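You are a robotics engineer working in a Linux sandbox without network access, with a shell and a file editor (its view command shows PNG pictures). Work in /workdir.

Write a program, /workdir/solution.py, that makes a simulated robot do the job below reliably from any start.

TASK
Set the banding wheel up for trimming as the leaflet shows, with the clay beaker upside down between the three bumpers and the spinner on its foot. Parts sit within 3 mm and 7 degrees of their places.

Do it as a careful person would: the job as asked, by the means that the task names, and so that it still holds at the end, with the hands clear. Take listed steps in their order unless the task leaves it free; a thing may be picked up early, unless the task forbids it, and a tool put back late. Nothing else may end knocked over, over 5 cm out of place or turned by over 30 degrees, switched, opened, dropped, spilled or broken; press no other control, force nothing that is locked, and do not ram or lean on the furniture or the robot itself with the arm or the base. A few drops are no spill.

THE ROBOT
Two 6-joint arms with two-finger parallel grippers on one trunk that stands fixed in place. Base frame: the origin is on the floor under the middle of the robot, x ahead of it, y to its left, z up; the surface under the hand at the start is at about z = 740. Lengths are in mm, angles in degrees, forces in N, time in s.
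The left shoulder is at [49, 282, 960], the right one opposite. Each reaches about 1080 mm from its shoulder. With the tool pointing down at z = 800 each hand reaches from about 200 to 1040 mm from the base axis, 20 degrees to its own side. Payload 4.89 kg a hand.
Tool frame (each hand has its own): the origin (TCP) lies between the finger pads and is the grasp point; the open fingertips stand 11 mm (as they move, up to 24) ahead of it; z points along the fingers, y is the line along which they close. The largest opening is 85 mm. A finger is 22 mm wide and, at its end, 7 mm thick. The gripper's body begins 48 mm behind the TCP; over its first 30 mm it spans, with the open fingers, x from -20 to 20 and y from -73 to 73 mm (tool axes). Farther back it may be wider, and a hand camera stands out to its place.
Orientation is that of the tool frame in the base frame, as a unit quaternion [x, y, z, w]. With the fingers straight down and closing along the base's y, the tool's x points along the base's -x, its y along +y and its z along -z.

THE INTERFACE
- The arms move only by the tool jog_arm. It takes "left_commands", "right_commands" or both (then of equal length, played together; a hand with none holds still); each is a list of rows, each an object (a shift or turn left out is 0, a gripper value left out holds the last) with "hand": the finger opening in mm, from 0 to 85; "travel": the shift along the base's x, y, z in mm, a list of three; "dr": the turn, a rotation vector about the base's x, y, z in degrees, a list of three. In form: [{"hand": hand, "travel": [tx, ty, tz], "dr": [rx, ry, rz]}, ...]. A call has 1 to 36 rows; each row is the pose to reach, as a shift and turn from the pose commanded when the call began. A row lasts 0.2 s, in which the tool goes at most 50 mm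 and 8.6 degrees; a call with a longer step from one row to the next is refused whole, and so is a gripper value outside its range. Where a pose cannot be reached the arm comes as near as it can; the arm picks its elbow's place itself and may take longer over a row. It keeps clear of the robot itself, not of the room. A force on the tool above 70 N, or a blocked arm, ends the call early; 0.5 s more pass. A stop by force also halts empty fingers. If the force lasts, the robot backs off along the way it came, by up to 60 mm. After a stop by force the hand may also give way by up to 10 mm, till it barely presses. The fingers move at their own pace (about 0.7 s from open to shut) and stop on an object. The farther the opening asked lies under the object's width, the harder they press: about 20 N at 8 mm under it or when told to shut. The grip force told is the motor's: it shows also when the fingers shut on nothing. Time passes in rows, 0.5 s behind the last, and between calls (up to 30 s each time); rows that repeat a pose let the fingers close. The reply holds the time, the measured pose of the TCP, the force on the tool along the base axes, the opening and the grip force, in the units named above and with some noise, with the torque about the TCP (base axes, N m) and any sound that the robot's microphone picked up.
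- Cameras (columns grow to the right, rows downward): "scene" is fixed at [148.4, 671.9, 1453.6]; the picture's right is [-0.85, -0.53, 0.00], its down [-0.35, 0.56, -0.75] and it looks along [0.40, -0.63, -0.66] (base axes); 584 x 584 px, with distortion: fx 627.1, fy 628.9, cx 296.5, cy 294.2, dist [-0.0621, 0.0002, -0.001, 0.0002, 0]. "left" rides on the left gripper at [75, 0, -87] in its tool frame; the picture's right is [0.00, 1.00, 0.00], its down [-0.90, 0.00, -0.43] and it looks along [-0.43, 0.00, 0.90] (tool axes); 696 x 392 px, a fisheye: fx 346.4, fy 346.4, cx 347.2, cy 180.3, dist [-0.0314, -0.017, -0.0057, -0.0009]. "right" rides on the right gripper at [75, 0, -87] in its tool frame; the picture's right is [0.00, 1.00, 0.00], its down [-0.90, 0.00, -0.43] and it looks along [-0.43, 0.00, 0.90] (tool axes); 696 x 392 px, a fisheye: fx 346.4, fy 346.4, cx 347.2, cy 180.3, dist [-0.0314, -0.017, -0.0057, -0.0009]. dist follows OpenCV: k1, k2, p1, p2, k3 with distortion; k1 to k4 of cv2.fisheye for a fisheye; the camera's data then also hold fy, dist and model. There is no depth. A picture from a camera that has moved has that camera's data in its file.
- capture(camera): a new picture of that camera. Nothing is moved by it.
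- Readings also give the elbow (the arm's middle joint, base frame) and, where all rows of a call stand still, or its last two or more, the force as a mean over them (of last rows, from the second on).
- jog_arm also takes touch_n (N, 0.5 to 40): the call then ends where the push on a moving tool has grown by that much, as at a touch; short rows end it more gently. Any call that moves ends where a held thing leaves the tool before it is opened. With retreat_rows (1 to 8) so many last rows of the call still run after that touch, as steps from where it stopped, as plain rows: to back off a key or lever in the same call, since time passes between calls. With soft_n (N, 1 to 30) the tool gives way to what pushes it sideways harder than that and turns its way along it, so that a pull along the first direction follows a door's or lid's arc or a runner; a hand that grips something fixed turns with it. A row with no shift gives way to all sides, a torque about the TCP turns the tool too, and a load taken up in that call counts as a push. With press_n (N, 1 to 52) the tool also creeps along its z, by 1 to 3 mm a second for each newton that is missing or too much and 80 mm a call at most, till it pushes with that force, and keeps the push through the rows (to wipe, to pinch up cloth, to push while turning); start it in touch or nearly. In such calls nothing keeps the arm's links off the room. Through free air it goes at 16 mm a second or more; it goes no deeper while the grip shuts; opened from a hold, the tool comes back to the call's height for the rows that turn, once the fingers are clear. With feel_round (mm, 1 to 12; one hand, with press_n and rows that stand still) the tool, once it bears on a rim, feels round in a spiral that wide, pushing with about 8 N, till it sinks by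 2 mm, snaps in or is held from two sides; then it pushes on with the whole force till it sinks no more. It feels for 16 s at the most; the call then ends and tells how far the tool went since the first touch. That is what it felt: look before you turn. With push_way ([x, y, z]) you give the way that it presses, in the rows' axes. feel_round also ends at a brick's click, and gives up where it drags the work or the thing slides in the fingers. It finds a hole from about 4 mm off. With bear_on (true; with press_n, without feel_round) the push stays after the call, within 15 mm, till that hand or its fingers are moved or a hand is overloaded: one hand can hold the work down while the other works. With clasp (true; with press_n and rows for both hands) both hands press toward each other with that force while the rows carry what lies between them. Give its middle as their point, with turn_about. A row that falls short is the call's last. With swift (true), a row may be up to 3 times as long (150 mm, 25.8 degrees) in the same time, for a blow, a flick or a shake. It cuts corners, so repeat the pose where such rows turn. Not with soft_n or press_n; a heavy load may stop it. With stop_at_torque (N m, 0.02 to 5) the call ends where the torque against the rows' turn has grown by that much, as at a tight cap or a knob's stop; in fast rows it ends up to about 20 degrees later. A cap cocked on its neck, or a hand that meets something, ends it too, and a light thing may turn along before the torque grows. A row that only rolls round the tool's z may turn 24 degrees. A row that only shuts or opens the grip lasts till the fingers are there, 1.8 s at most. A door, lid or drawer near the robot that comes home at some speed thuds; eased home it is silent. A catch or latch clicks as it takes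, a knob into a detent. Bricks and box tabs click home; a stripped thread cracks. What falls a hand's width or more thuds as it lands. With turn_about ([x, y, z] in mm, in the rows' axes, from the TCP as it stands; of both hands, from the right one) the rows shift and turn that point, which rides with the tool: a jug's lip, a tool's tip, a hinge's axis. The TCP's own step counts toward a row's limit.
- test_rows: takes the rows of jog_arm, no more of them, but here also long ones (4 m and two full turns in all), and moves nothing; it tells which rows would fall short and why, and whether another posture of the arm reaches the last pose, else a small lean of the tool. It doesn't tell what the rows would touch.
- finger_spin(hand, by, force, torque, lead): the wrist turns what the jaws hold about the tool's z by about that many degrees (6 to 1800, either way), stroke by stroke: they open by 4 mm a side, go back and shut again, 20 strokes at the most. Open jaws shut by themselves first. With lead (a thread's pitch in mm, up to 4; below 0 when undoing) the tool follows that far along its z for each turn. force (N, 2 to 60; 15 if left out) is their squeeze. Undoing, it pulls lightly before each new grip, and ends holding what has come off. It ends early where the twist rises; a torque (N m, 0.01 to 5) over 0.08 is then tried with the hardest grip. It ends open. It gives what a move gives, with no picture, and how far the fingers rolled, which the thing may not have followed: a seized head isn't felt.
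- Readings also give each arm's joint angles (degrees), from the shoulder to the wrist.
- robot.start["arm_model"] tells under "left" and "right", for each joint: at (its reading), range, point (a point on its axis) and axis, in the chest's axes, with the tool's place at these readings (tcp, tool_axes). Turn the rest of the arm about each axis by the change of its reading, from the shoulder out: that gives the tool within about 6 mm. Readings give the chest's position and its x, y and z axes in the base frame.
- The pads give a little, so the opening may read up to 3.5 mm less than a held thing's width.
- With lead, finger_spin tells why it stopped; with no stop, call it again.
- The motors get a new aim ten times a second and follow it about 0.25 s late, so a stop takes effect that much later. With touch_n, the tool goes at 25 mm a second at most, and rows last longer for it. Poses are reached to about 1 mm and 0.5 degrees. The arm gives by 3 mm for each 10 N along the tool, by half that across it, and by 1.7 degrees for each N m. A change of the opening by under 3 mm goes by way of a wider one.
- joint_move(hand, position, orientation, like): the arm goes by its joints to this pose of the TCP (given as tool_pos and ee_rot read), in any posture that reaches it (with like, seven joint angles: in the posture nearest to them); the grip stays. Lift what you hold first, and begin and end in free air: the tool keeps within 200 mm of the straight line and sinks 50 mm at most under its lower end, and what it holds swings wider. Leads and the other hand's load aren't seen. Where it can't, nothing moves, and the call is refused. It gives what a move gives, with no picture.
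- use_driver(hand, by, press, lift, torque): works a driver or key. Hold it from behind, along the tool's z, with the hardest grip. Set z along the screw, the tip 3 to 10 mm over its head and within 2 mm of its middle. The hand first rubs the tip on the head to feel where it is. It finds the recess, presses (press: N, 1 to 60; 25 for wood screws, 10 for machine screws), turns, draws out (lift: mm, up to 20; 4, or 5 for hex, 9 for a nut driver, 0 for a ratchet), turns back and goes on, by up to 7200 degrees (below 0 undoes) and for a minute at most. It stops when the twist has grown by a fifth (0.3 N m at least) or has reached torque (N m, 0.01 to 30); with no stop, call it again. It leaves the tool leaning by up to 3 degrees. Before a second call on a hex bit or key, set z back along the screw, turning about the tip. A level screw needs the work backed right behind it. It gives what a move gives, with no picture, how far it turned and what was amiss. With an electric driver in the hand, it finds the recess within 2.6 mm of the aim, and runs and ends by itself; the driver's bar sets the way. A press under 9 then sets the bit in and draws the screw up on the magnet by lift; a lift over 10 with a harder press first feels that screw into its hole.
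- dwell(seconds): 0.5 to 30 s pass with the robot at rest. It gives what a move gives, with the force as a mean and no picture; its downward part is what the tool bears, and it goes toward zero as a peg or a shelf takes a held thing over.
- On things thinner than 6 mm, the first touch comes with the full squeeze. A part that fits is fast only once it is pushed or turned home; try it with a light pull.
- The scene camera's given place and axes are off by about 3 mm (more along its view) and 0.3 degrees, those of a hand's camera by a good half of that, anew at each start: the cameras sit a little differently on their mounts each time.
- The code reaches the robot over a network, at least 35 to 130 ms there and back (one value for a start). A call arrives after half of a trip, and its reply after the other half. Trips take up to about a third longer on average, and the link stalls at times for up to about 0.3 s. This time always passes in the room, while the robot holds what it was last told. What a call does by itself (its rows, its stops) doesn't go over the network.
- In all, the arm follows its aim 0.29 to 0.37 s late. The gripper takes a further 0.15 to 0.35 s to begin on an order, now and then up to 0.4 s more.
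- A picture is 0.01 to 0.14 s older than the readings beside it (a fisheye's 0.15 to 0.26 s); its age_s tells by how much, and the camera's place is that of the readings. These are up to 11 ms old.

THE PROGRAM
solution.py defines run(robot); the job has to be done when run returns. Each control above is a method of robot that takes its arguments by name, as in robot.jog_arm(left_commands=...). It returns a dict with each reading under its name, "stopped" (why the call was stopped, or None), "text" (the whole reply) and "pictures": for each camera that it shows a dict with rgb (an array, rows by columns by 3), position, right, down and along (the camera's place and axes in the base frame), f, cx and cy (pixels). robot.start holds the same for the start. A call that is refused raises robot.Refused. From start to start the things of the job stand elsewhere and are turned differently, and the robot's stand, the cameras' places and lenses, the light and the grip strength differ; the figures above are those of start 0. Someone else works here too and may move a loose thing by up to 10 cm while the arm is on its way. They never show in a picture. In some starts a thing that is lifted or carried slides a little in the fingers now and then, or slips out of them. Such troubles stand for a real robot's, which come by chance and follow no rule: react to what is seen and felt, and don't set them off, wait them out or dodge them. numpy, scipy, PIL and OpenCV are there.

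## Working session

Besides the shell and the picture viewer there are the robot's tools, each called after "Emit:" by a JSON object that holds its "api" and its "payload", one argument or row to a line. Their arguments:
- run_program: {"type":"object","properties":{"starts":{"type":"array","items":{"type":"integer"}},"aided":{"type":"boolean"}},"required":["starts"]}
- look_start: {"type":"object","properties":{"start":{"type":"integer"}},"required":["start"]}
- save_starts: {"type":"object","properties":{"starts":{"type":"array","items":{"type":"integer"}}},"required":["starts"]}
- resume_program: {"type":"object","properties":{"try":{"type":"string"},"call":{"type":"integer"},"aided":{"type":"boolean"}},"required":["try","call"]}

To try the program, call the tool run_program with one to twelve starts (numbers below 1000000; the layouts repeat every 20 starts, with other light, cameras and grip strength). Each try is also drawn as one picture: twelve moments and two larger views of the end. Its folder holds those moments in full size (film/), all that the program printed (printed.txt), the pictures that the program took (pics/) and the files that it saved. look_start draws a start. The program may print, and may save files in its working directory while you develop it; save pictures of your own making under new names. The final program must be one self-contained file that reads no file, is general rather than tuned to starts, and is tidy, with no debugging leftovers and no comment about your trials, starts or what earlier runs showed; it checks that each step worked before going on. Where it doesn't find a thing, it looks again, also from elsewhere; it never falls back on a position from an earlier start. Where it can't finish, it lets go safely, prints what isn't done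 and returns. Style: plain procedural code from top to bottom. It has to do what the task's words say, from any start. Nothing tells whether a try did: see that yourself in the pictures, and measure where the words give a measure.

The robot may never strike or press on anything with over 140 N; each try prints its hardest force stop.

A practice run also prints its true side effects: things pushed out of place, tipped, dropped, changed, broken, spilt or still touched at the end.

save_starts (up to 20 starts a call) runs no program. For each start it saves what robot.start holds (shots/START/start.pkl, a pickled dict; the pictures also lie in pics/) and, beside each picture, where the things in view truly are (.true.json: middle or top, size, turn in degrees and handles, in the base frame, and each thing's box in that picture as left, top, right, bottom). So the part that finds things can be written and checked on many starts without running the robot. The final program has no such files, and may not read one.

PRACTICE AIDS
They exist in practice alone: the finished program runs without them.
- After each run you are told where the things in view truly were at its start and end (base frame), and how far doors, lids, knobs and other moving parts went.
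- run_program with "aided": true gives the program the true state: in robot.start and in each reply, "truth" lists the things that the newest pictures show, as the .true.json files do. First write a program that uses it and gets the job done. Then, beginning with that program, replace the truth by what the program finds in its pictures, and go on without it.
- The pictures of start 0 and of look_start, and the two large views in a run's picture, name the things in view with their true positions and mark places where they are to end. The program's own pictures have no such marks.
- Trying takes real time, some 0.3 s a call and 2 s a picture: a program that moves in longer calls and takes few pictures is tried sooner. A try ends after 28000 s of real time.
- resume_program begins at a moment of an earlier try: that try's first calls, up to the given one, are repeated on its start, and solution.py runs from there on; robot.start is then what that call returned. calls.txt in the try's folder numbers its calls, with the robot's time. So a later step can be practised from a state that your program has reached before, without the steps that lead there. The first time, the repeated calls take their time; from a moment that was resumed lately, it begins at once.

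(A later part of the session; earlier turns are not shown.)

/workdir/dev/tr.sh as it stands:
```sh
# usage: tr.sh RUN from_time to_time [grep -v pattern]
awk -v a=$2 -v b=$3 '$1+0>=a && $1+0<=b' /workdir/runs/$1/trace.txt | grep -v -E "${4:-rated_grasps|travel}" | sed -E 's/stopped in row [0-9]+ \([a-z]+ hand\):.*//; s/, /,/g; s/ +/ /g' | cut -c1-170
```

```bash
cd /workdir && echo "--- 7"; bash dev/tr.sh 019_start7 127 240 'rated|xx' | head -48; echo "--- 14"; bash dev/tr.sh 019_start14 432 545 | grep -v -E "pick|align"
```

```text
--- 7
 127.0 confirm: #22 True stand@[593.7,-51.6,781.6] t0 s0.78 ERR[-0.3,0.4,0.6] T0
 127.0 relocate ======== bearing cpu 37
 127.0 pick bearing@[805.3,-156.7,755.1] t49 s0.77 ERR[0.3,0.3,-0.9] T49
 127.0 travel right [805.0,-157.0,810.0] roll 11 lean 0
 127.0 travel left [430.0,520.0,1050.0] roll -35 lean 0
 138.2 confirm: #23 True bearing@[805.2,-157.0,755.2] t50 s0.76 ERR[0.2,0.0,-0.8] T49
 140.8 move: touch=6 -> False at [805.7,-157.5,778.8] foot F[-0.2,-0.4,0.2] gap 50.2 
 140.8 confirm: #24 True bearing@[805.3,-156.8,755.5] t50 s0.73 ERR[0.3,0.2,-0.5] T49
 140.8 align: [-0.4,0.75,0.01] aim [805.26,-156.76,758.81]
 144.6 track: #25 bearing@[805.3,-157.8,779.7] t50 s0.65 ERR[0.3,0.2,-0.3] T50 in hand [4.51,-0.24,27.36] axis [-44.1,0.3] gap 30.8
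 144.6 pick: bearing@[805.3,-157.8,779.7] t50 s0.65 ERR[0.3,0.2,-0.3] T50
 144.6 set_down 
 144.6 travel right [805.0,-157.0,804.0] roll 12 lean 0
 151.3 track: #26 bearing@[806.1,-157.0,779.8] t50 s0.65 ERR[0.1,-0.0,-0.2] T49 in hand [4.54,-0.34,27.36] axis [-44.2,0.3] gap 30.8
 155.6 move: touch=2.5 -> True at [804.9,-156.9,779.2] foot [801.01,-158.75,751.81] F[0.6,0.4,-0.9] gap 30.8 
 155.6 let_go 
 159.9 inspect bearing@[805.3,-156.8,755.5] t50 s0.65 ERR[-0.7,0.2,-24.5] T49
 159.9 travel right [805.0,-162.0,874.0] roll -45 lean 0
 162.8 travel right [805.0,-152.0,874.0] roll 45 lean 0
 166.8 spot: #28 True bearing@[804.8,-157.8,755.4] t50 s0.71 ERR[-0.2,-0.8,-0.6] T49
 166.8 inspect: True bearing@[804.8,-157.8,755.4] t50 s0.71 ERR[-0.2,-0.8,-0.6] T49
 166.8 review 
 166.8 travel left [594.0,-54.0,943.0] roll -45 lean 0
 166.8 travel right [430.0,-520.0,1050.0] roll 35 lean 0
 177.7 travel left [596.0,-51.0,943.0] roll 45 lean 0
 181.7 confirm: #30 True stand@[593.7,-51.4,781.6] t0 s0.68 ERR[-0.3,0.6,0.6] T0
 181.7 relocate ======== bearing cpu 40
 181.7 pick bearing@[804.8,-157.8,755.4] t50 s0.71 ERR[-0.2,-0.8,-0.6] T49
 181.7 travel right [805.0,-158.0,810.0] roll 11 lean 0
 181.7 travel left [430.0,520.0,1050.0] roll -35 lean 0
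 193.1 confirm: #31 True bearing@[804.9,-157.1,755.4] t50 s0.67 ERR[-0.1,-0.1,-0.6] T49
 195.7 move: touch=6 -> False at [805.4,-156.6,778.5] foot F[-0.3,0.2,0.8] gap 50.2 
 195.7 confirm: #32 True bearing@[804.8,-157.2,755.7] t50 s0.70 ERR[-0.2,-0.2,-0.3] T49
 195.7 align: [-0.52,-0.72,0.57] aim [804.78,-157.17,759.07]
 199.0 track: #33 bearing@[803.9,-157.5,779.2] t50 s0.66 ERR[-0.1,-0.5,0.2] T50 in hand [5.25,-0.15,26.72] axis [-43.9,-0.2] gap 31.1
 199.0 pick: bearing@[803.9,-157.5,779.2] t50 s0.66 ERR[-0.1,-0.5,0.2] T50
 199.0 set_down 
 199.0 travel right [805.0,-157.0,804.0] roll 13 lean 1
 205.9 track: #34 bearing@[804.8,-157.9,781.2] t50 s0.70 ERR[-0.2,-0.9,0.2] T49 in hand [5.27,-0.22,26.72] axis [-43.9,-0.2] gap 31.1
 210.0 move: touch=2.5 -> True at [805.7,-156.1,778.5] foot [800.86,-158.08,751.77] F[0.2,0.4,1.3] gap 31.1 
 210.0 let_go 
 214.3 inspect bearing@[804.8,-157.2,755.7] t50 s0.70 ERR[-0.2,-0.2,-25.3] T49
 214.3 travel right [807.0,-162.0,875.0] roll -45 lean 0
 218.6 travel right [807.0,-152.0,875.0] roll 45 lean 0
 222.4 spot: #36 True bearing@[804.7,-156.9,755.0] t49 s0.75 ERR[-0.3,0.1,-1.0] T48
 222.4 inspect: True bearing@[804.7,-156.9,755.0] t49 s0.75 ERR[-0.3,0.1,-1.0] T48
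 222.4 review 
 222.4 travel left [594.0,-54.0,943.0] roll -45 lean 0
--- 14
 432.3 confirm: #76 True bat@[495.0,-18.2,839.0] t0 s0.91 ERR[0.0,-0.2,0.0] T0 dyaw0.3
 432.3 fit_part ======== post cpu 42
 440.0 confirm: #77 True post@[616.1,-305.7,761.5] t0 s0.91 ERR[0.1,0.3,0.5] T0
 441.4 confirm: #78 True post@[616.2,-305.9,761.5] t0 s0.90 ERR[0.2,0.1,0.5] T0
 444.6 move: touch=6 -> False at [616.3,-306.2,775.7] foot F[0.0,-0.4,-0.3] gap 31.7 
 444.6 confirm: #79 True post@[616.4,-305.8,761.5] t0 s0.86 ERR[0.4,0.2,0.5] T0
 448.1 track: #80 post@[615.8,-305.4,785.7] t0 s0.69 ERR[-0.2,0.6,-0.3] T0 in hand [0.04,0.06,35.69] axis [-0.2,-0.0] gap 13.5
 448.1 insert 
 453.9 track: #81 post@[457.1,2.0,881.2] t0 s0.77 ERR[0.1,-0.0,0.2] T0 in hand [0.03,0.01,35.69] axis [-0.1,0.0] gap 13.5
 453.9 confirm: #81 True bat@[495.5,-18.0,839.0] t0 s0.93 ERR[0.5,-0.0,0.0] T0 dyaw0.4
 455.8 move: touch=8 -> False at [456.8,1.9,884.5] foot [456.8,2.05,848.81] F[0.0,-0.6,-1.2] gap 13.5 
 459.1 move: touch=4 -> True at [457.5,1.3,870.6] foot [457.5,1.45,834.91] F[-0.2,0.3,0.6] gap 13.5 
 459.1 let_go 
 463.6 confirm: #82 True post@[457.8,0.8,856.5] t0 s0.92 ERR[-0.2,-0.2,0.5] T0
 463.6 fit_part ======== post cpu 43
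 478.3 confirm: #83 True post@[615.3,66.4,761.5] t0 s0.92 ERR[-0.7,0.4,0.5] T0
 481.5 move: touch=6 -> False at [616.0,67.3,777.6] foot F[0.4,0.6,0.5] gap 32.5 
 481.5 confirm: #84 True post@[615.1,66.0,761.5] t0 s0.84 ERR[-0.9,-0.0,0.5] T0
 488.9 track: #85 post@[615.2,65.6,785.4] t0 s0.71 ERR[0.2,-0.4,-0.6] T0 in hand [-0.5,-0.0,37.31] axis [0.1,-0.1] gap 14.2
 488.9 insert 
 494.0 track: #86 post@[530.9,6.1,880.8] t0 s0.71 ERR[-0.1,0.1,-0.2] T0 in hand [-0.32,-0.01,37.3] axis [-0.1,-0.1] gap 14.2
 494.0 confirm: #86 True bat@[496.0,-18.4,839.0] t0 s0.82 ERR[-0.0,0.6,0.0] T0 dyaw-0.3
 495.9 move: touch=8 -> False at [532.4,4.8,884.0] foot [532.7,4.41,846.7] F[0.8,0.1,-0.3] gap 14.2 
 502.0 move: touch=4 -> True at [532.3,5.2,871.8] foot [532.53,4.83,834.5] F[-1.2,0.1,0.9] gap 14.2 
 502.0 let_go 
 506.4 confirm: #87 True post@[532.1,4.6,856.5] t0 s0.86 ERR[0.1,-0.4,0.5] T0
 506.4 fit_part ======== post cpu 45
 514.1 confirm: #88 True post@[699.3,60.1,761.5] t0 s0.92 ERR[0.3,0.1,-0.5] T0
 517.3 move: touch=6 -> False at [698.2,59.9,777.0] foot F[-0.2,-0.1,0.4] gap 32.4 
 517.3 confirm: #89 True post@[699.3,59.8,761.5] t0 s0.87 ERR[0.3,-0.2,-0.5] T0
 521.9 track: #90 post@[699.3,61.4,785.5] t0 s0.74 ERR[0.3,-0.6,-0.5] T0 in hand [0.05,-0.18,36.89] axis [0.1,0.2] gap 14.0
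 521.9 insert 
 528.0 track: #91 post@[499.0,-63.2,881.6] t0 s0.70 ERR[-0.0,-0.2,-0.4] T0 in hand [0.02,-0.18,36.88] axis [0.2,0.2] gap 14.0
 528.0 confirm: #91 True bat@[495.7,-18.5,839.0] t0 s0.81 ERR[-0.3,0.5,0.0] T0 dyaw0.6
 529.9 move: touch=8 -> False at [499.1,-61.9,884.1] foot [498.97,-61.62,847.22] F[-0.4,0.1,-0.2] gap 14.0 
 536.0 move: touch=4 -> True at [497.3,-62.5,871.6] foot [497.17,-62.22,834.72] F[-0.3,0.5,0.9] gap 14.0 
 536.0 let_go 
 540.3 confirm: #92 True post@[496.6,-61.7,856.5] t0 s0.90 ERR[-0.4,0.3,0.5] T0
 540.3 fit_part ======== bumper cpu 46
```

```bash
cd /workdir && bash dev/tr.sh 019_start14 548 760 | grep -v -E "pick|touch=6|let_go|insert|review" | cut -c1-150
```

```text
 550.3 confirm: #93 True bumper@[726.8,187.9,748.0] t0 s0.83 ERR[-0.2,-0.1,0.0] T0
 551.8 confirm: #94 True bumper@[727.0,188.0,748.0] t0 s0.81 ERR[-0.0,0.0,0.0] T0
 554.2 confirm: #95 True bumper@[727.2,188.0,748.0] t0 s0.86 ERR[0.2,-0.0,0.0] T0
 554.2 align: [-0.2,0.57,-0.93] aim [727.16,187.98,746.87]
 557.7 track: #96 bumper@[728.8,186.7,771.8] t0 s0.79 ERR[0.8,-0.3,-0.2] T0 in hand [0.02,-0.05,27.8] axis [0.4,-0.0] gap 27.6
 563.2 track: #97 bumper@[531.7,5.6,901.7] t0 s0.86 ERR[-0.3,-0.4,-0.3] T0 in hand [-0.05,-0.07,27.82] axis [0.7,-0.0] gap 27.6
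 563.2 confirm: #97 True bat@[495.1,-18.3,839.0] t0 s0.85 ERR[0.1,-0.3,0.0] T0 dyaw0.3
 565.2 move: touch=8 -> False at [533.0,5.6,910.1] foot [532.71,5.47,882.28] F[-0.4,-0.5,0.5] gap 27.6 
 569.1 align: [0.45,0.1,0.82] aim [531.46,4.67,881.0]
 572.1 move: touch=4 -> True at [531.8,5.8,885.3] foot [531.51,5.67,857.48] F[0.6,-1.2,0.6] gap 27.6 
 576.5 confirm: #98 True bumper@[530.8,5.4,866.0] t0 s0.78 ERR[-0.2,-0.6,0.0] T0
 576.5 fit_part ======== bumper cpu 47
 585.5 confirm: #99 True bumper@[702.7,255.2,748.0] t0 s0.84 ERR[0.7,0.2,0.0] T0
 586.9 confirm: #100 True bumper@[702.4,255.1,748.0] t0 s0.84 ERR[0.4,0.1,0.0] T0
 589.3 confirm: #101 True bumper@[702.2,255.2,748.0] t0 s0.90 ERR[0.2,0.2,0.0] T0
 589.3 align: [0.2,-0.32,-1.13] aim [702.24,255.16,746.87]
 592.8 track: #102 bumper@[702.1,254.9,772.0] t0 s0.85 ERR[0.1,-0.1,-0.0] T0 in hand [-0.34,-0.07,28.04] axis [0.1,-0.4] gap 27.5
 597.7 track: #103 bumper@[457.7,3.1,901.2] t0 s0.87 ERR[-0.3,0.1,0.2] T1 in hand [-0.42,-0.09,28.07] axis [0.1,-0.4] gap 27.5
 597.7 confirm: #103 True bat@[494.8,-18.9,839.0] t0 s0.79 ERR[-0.2,-0.9,0.0] T0 dyaw0.9
 599.7 move: touch=8 -> False at [456.9,1.4,909.3] foot [457.15,1.27,881.23] F[-0.2,-0.2,0.4] gap 27.5 
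 603.6 align: [0.32,0.5,0.57] aim [456.57,0.67,881.0]
 606.6 move: touch=4 -> True at [456.5,0.7,886.2] foot [456.75,0.57,858.13] F[0.2,0.3,0.9] gap 27.5 
 611.1 confirm: #104 True bumper@[456.7,0.8,866.0] t0 s0.87 ERR[-0.3,-0.2,0.0] T0
 611.1 fit_part ======== bumper cpu 48
 620.9 confirm: #105 True bumper@[561.1,429.1,748.0] t0 s0.88 ERR[0.1,0.1,0.0] T0
 623.3 confirm: #106 True bumper@[561.1,429.1,748.0] t0 s0.92 ERR[0.1,0.1,0.0] T0
 626.0 align: [-0.52,0.78,0.77] aim [561.14,429.07,746.87]
 629.2 track: #107 bumper@[560.5,428.6,772.5] t0 s0.90 ERR[0.5,0.6,-0.5] T0 in hand [-0.75,-0.1,25.89] axis [-0.5,0.0] gap 27.6
 635.8 track: #108 bumper@[497.5,-61.7,901.6] t0 s0.83 ERR[0.5,-0.7,-0.4] T1 in hand [-0.81,-0.07,25.91] axis [-0.4,0.0] gap 27.6
 635.8 confirm: #108 True bat@[495.0,-17.9,839.0] t0 s0.61 ERR[0.0,0.1,0.0] T0 dyaw0.0
 637.8 move: touch=8 -> False at [497.3,-61.3,906.6] foot [497.94,-61.97,880.7] F[0.3,0.0,-0.3] gap 27.6 
 640.5 align: [-0.45,0.17,0.1] aim [497.29,-60.8,881.0]
 643.7 move: touch=4 -> True at [497.2,-60.8,883.3] foot [497.84,-61.47,857.4] F[-0.3,0.3,1.3] gap 27.6 
 648.0 confirm: #109 True bumper@[497.5,-61.1,866.0] t0 s0.64 ERR[-0.5,-0.1,0.0] T0
 648.0 fit_part ======== beaker cpu 50
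 656.6 confirm: #110 True beaker@[530.1,357.4,773.0] t0 s0.80 ERR[0.1,0.4,0.0] T0
 658.0 confirm: #111 True beaker@[529.9,357.3,773.0] t0 s0.78 ERR[-0.1,0.3,0.0] T0
 660.8 confirm: #112 True beaker@[530.0,357.3,773.0] t0 s0.81 ERR[0.0,0.3,0.0] T0
 662.2 align: [0.17,0.5,0.01] aim [530.01,357.3,781.92]
 666.3 track: #113 beaker@[529.5,357.9,796.5] t0 s0.81 ERR[0.5,-0.1,0.5] T0 in hand [-0.51,-0.15,62.02] axis [0.1,0.1] gap 54.5
 671.0 track: #114 beaker@[495.7,-19.3,926.6] t0 s0.91 ERR[-0.3,-0.3,-0.4] T0 in hand [-0.62,-0.09,62.04] axis [0.1,0.1] gap 54.5
 671.0 confirm: #114 True bat@[495.2,-18.1,839.0] t0 s0.60 ERR[0.2,-0.1,0.0] T0 dyaw-0.2
 673.1 move: touch=8 -> False at [495.4,-17.0,943.2] foot [495.61,-17.03,881.15] F[0.5,-0.4,-1.1] gap 54.5 
 674.4 align: [0.41,-0.23,-0.15] aim [495.22,-18.06,881.0]
 676.2 move: touch=4 -> True at [494.8,-17.6,934.7] foot [495.01,-17.63,872.65] F[0.8,-0.1,1.6] gap 54.5 
 678.4 move: touch=10 -> True at [495.5,-18.5,925.0] foot [495.71,-18.53,862.95] F[0.5,0.3,-0.5] gap 54.5 
 680.3 track: #115 beaker@[493.4,-15.8,926.5] t24 s0.76 ERR[1.4,-0.8,-0.5] T25 in hand [16.51,-0.12,57.89] axis [-23.3,0.1] gap 54.5
 680.3 confirm: #115 True bat@[495.1,-17.6,839.0] t0 s0.53 ERR[0.1,0.4,0.0] T0 dyaw0.0
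 682.8 move: touch=8 -> False at [485.9,-14.5,941.1] foot [493.5,-18.4,881.51] F[-0.5,0.0,-1.2] gap 54.5 
 686.7 align: [-0.96,-1.43,0.39] aim [495.15,-17.63,881.0]
 690.8 move: touch=4 -> True at [487.8,-13.7,903.4] foot [495.59,-17.9,843.85] F[-0.4,0.3,0.8] gap 54.5 
 695.2 confirm: #116 True beaker@[493.8,-16.9,877.0] t0 s0.81 ERR[-0.2,0.1,0.0] T0
 695.2 fit_part ======== spinner cpu 51
 706.4 confirm: #117 True spinner@[622.4,336.6,747.0] t0 s0.84 ERR[0.4,-0.4,0.0] T0
 707.9 confirm: #118 True spinner@[622.3,337.0,747.0] t0 s0.82 ERR[0.3,-0.0,0.0] T0
 710.1 confirm: #119 True spinner@[622.2,336.8,747.0] t0 s0.86 ERR[0.2,-0.2,0.0] T0
 712.9 align: [-0.24,0.52,-0.18] aim [622.24,336.84,749.12]
 716.3 track: #120 spinner@[622.8,336.9,770.7] t0 s0.96 ERR[0.8,-0.1,-0.3] T0 in hand [0.13,-0.07,29.32] axis [-0.4,-0.2] gap 30.8
 721.2 track: #121 spinner@[494.0,-18.4,932.7] t0 s0.91 ERR[0.0,-0.4,-0.3] T0 in hand [0.09,-0.11,29.33] axis [-0.6,-0.2] gap 30.8
 721.2 confirm: #121 True beaker@[494.3,-17.5,877.0] t0 s0.89 ERR[0.3,-0.5,0.0] T0
 723.1 move: touch=8 -> False at [493.5,-15.6,944.0] foot [493.51,-15.81,914.67] F[0.7,-0.2,-0.6] gap 30.8 
 727.1 align: [-0.61,-1.2,-0.47] aim [494.3,-17.51,913.0]
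 728.6 move: touch=4 -> True at [494.6,-16.1,935.2] foot [494.61,-16.31,905.87] F[0.6,0.1,0.2] gap 30.8 
 732.9 confirm: #122 True spinner@[494.5,-15.6,913.0] t0 s0.59 ERR[0.5,0.4,0.0] T0
 741.7 confirm: #124 True pan@[494.9,-18.8,788.3] t0 s0.87 ERR[-0.1,0.2,0.3] T0
 741.7 confirm: #124 True bat@[494.6,-17.5,839.0] t0 s0.59 ERR[-0.4,0.5,0.0] T0 dyaw0.2
 741.7 confirm: #124 True bumper@[530.0,6.5,866.0] t0 s0.59 ERR[0.0,-0.5,0.0] T0
 741.7 confirm: #124 True bumper@[451.1,4.3,866.0] t0 s0.45 ERR[0.1,0.3,-2.0] T12
 741.7 confirm: #124 True bumper@[497.0,-60.3,866.0] t0 s0.75 ERR[-0.0,-0.3,0.0] T0
 741.7 confirm: #124 True beaker@[494.3,-17.3,877.0] t0 s0.83 ERR[0.3,-0.3,0.0] T0
 741.7 confirm: #124 True spinner@[494.6,-16.2,913.0] t0 s0.65 ERR[0.6,-0.2,0.0] T0
```

```bash
cd /workdir && t=$(grep "post slipped" runs/019_start16/trace.txt | awk '{print int($1)}' | head -1); bash dev/tr.sh 019_start16 $((t-12)) $((t+75)) | grep -v -E "pick|touch=6|let_go|align" | cut -c1-140 | head -40; echo; bash dev/tr.sh 019_start5 88 150 | cut -c1-140| grep -v -E "inspect|search" | head -20;  bash dev/tr.sh 019_start5 555 690 | grep -v -E "pick|touch=6|let_go|touch=8" | cut -c1-150
```

```text
 450.9 confirm: #74 True post@[926.9,-229.8,761.5] t0 s0.50 ERR[-0.1,0.2,0.5] T0
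 455.8 track: #75 post@[927.2,-231.1,785.2] t0 s0.70 ERR[0.2,-0.1,0.2] T0 in hand [-0.2,-0.09,36.3] axis [0.1,-0.1] gap 13.9
 455.8 insert 
 460.3 !! move RuntimeError('the post slipped out of the fingers')
 460.3 recover 
 463.6 review 
 471.1 confirm: #77 True pan@[632.3,55.6,788.3] t0 s0.91 ERR[-0.7,-0.4,0.3] T0
 471.1 confirm: #77 True bat@[632.2,54.6,839.0] t0 s0.86 ERR[0.2,0.6,0.0] T0 dyaw-0.4
 471.1 confirm: #77 True post@[594.2,34.1,856.5] t0 s0.91 ERR[0.2,0.1,0.5] T0
 471.1 search post@[693.4,-53.1,913.3] t0 s0.00 ERR[99.4,-87.1,57.3] T0
 484.3 spot: #80 False post@[693.4,-53.1,913.3] t0 s0.00 ERR[99.4,-87.1,57.3] T0
 518.0 spot: #83 False post@[693.4,-53.1,913.3] t0 s0.00 ERR[99.4,-87.1,57.3] T0
 518.0 sweep 

 94.2 confirm: #16 False post@[797.4,-352.8,747.0] t90 s0.62 ERR[1.4,10.2,0.0] T90
 94.2 !! pick RuntimeError('the post is not where it was')
 94.2 recover 
 96.7 review 
 110.0 confirm: #18 True stand@[750.1,0.2,781.6] t0 s0.73 ERR[0.1,0.2,0.6] T0
 124.5 spot: #21 True post@[796.0,-364.0,747.0] t90 s0.86 ERR[-0.0,-1.0,0.0] T90
 135.3 spot: #23 True post@[797.4,-352.7,747.0] t90 s0.63 ERR[1.4,10.3,0.0] T90
 135.3 relocate ======== post cpu 33
 135.3 pick post@[797.4,-352.7,747.0] t90 s0.63 ERR[1.4,10.3,0.0] T90
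 147.6 confirm: #24 False post@[797.4,-352.7,747.0] t90 s0.63 ERR[1.4,10.3,0.0] T90
 147.6 !! pick RuntimeError('the post is not where it was')
 147.6 recover 
 556.4 track: #87 post@[742.4,-439.7,791.4] t0 s0.22 ERR[2.4,-0.7,6.4] T180 in hand [-0.67,0.03,36.3] axis [-0.2,-0.1] gap 13.9
 556.4 insert 
 564.1 track: #88 post@[719.8,30.5,881.4] t0 s0.26 ERR[2.8,1.5,6.4] T180 in hand [-0.96,-0.11,36.29] axis [-0.2,-0.1] gap 13.9
 564.1 confirm: #88 True bat@[749.8,-0.0,839.0] t0 s0.89 ERR[0.8,-0.0,0.0] T0 dyaw-0.4
 570.2 align: [-0.12,0.39,-0.21] aim [719.62,30.57,847.0]
 572.6 move: touch=4 -> True at [718.8,29.7,868.0] foot [719.63,29.99,831.71] F[-0.2,-0.5,0.4] gap 13.9 
 574.6 track: #89 post@[719.7,30.3,881.8] t0 s0.24 ERR[2.7,1.3,5.8] T180 in hand [-1.05,-0.09,36.29] axis [-0.2,-0.1] gap 13.9
 574.6 confirm: #89 True bat@[749.2,-0.2,839.0] t0 s0.84 ERR[0.2,-0.2,0.0] T0 dyaw-0.6
 580.7 align: [0.23,-0.28,-1.53] aim [717.5,28.89,847.0]
 581.9 move: touch=4 -> True at [716.5,28.0,884.5] foot [717.88,28.77,848.23] F[-0.1,0.6,2.1] gap 13.9 
 583.5 track: #90 post@[717.5,27.4,881.2] t0 s0.29 ERR[2.5,1.4,5.2] T177 in hand [-1.44,-0.03,36.28] axis [-0.2,-0.1] gap 13.9
 583.5 confirm: #90 True bat@[749.6,-0.3,839.0] t0 s0.88 ERR[-0.4,-0.3,0.0] T0 dyaw-0.6
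 589.7 align: [0.05,-0.28,-1.13] aim [716.64,27.05,847.0]
 590.9 move: touch=4 -> True at [716.5,25.8,885.0] foot [717.86,26.85,848.73] F[1.1,0.7,4.0] gap 13.9 
 592.5 track: #91 post@[717.5,25.6,880.2] t0 s0.29 ERR[2.5,1.6,5.2] T176 in hand [-1.59,-0.02,36.27] axis [-0.2,-0.1] gap 13.9
 592.5 confirm: #91 True bat@[749.9,-0.5,839.0] t0 s0.87 ERR[-0.1,-0.5,0.0] T0 dyaw-0.1
 598.6 align: [0.29,-0.63,-0.92] aim [717.72,27.2,847.0]
 599.8 move: touch=4 -> True at [717.3,26.3,885.0] foot [718.6,27.25,848.73] F[0.2,-0.6,2.1] gap 13.9 
 601.3 track: #92 post@[718.4,25.9,880.3] t0 s0.27 ERR[2.4,1.9,5.3] T176 in hand [-1.59,-0.08,36.27] axis [-0.3,-0.0] gap 13.9
 601.3 confirm: #92 True bat@[749.8,-1.0,839.0] t0 s0.87 ERR[-0.2,-1.0,0.0] T0 dyaw0.1
 607.6 align: [0.15,-0.14,-0.54] aim [716.4,27.22,847.0]
 608.8 move: touch=4 -> True at [714.7,26.2,884.4] foot [716.3,26.97,848.14] F[1.0,0.8,2.8] gap 13.9 
 610.4 !! insert RuntimeError('the post does not go into its seat')
 610.4 recover 
 612.3 set_down 
 620.4 track: #93 post@[580.8,-39.7,786.4] t0 s0.23 ERR[2.8,1.3,5.4] T177 in hand [-1.46,0.15,36.28] axis [-0.3,-0.1] gap 13.9
 623.9 move: touch=2.5 -> True at [578.8,-40.8,781.6] foot [580.15,-40.14,745.32] F[0.8,0.0,1.2] gap 13.9 
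 628.3 confirm: #94 False post@[580.0,-40.0,761.5] t0 s0.23 ERR[4.0,2.0,0.5] T180
 628.3 inspect post@[580.0,-40.0,761.5] t0 s0.23 ERR[4.0,2.0,0.5] T180
 635.1 spot: #96 False post@[580.0,-40.0,761.5] t0 s0.00 ERR[4.0,2.0,0.5] T180
 635.1 inspect: post@[580.0,-40.0,761.5] t0 s0.00 ERR[4.0,2.0,0.5] T180
 635.1 review 
 653.1 confirm: #98 True pan@[749.3,-0.2,788.3] t0 s0.87 ERR[-0.7,-0.2,0.3] T0
 653.1 confirm: #98 True bat@[749.6,-0.6,839.0] t0 s0.87 ERR[-0.4,-0.6,0.0] T0 dyaw0.6
 653.1 confirm: #98 True post@[743.4,-43.3,856.5] t0 s0.93 ERR[-0.6,-0.3,0.5] T0
 653.1 search post@[580.0,-40.0,761.5] t0 s0.00 ERR[4.0,2.0,0.5] T180
 664.8 spot: #101 True post@[575.6,-42.1,767.5] t0 s0.51 ERR[-0.4,-0.1,6.5] T180
 664.8 inspect post@[575.6,-42.1,767.5] t0 s0.51 ERR[-0.4,-0.1,6.5] T180
 686.3 spot: #103 True post@[576.0,-42.0,767.5] t0 s0.49 ERR[-0.0,0.0,6.5] T180
 686.3 inspect: True post@[576.0,-42.0,767.5] t0 s0.49 ERR[-0.0,0.0,6.5] T180
 686.3 search: True post@[576.0,-42.0,767.5] t0 s0.49 ERR[-0.0,0.0,6.5] T180
 686.3 fit_part ======== post cpu 97
```

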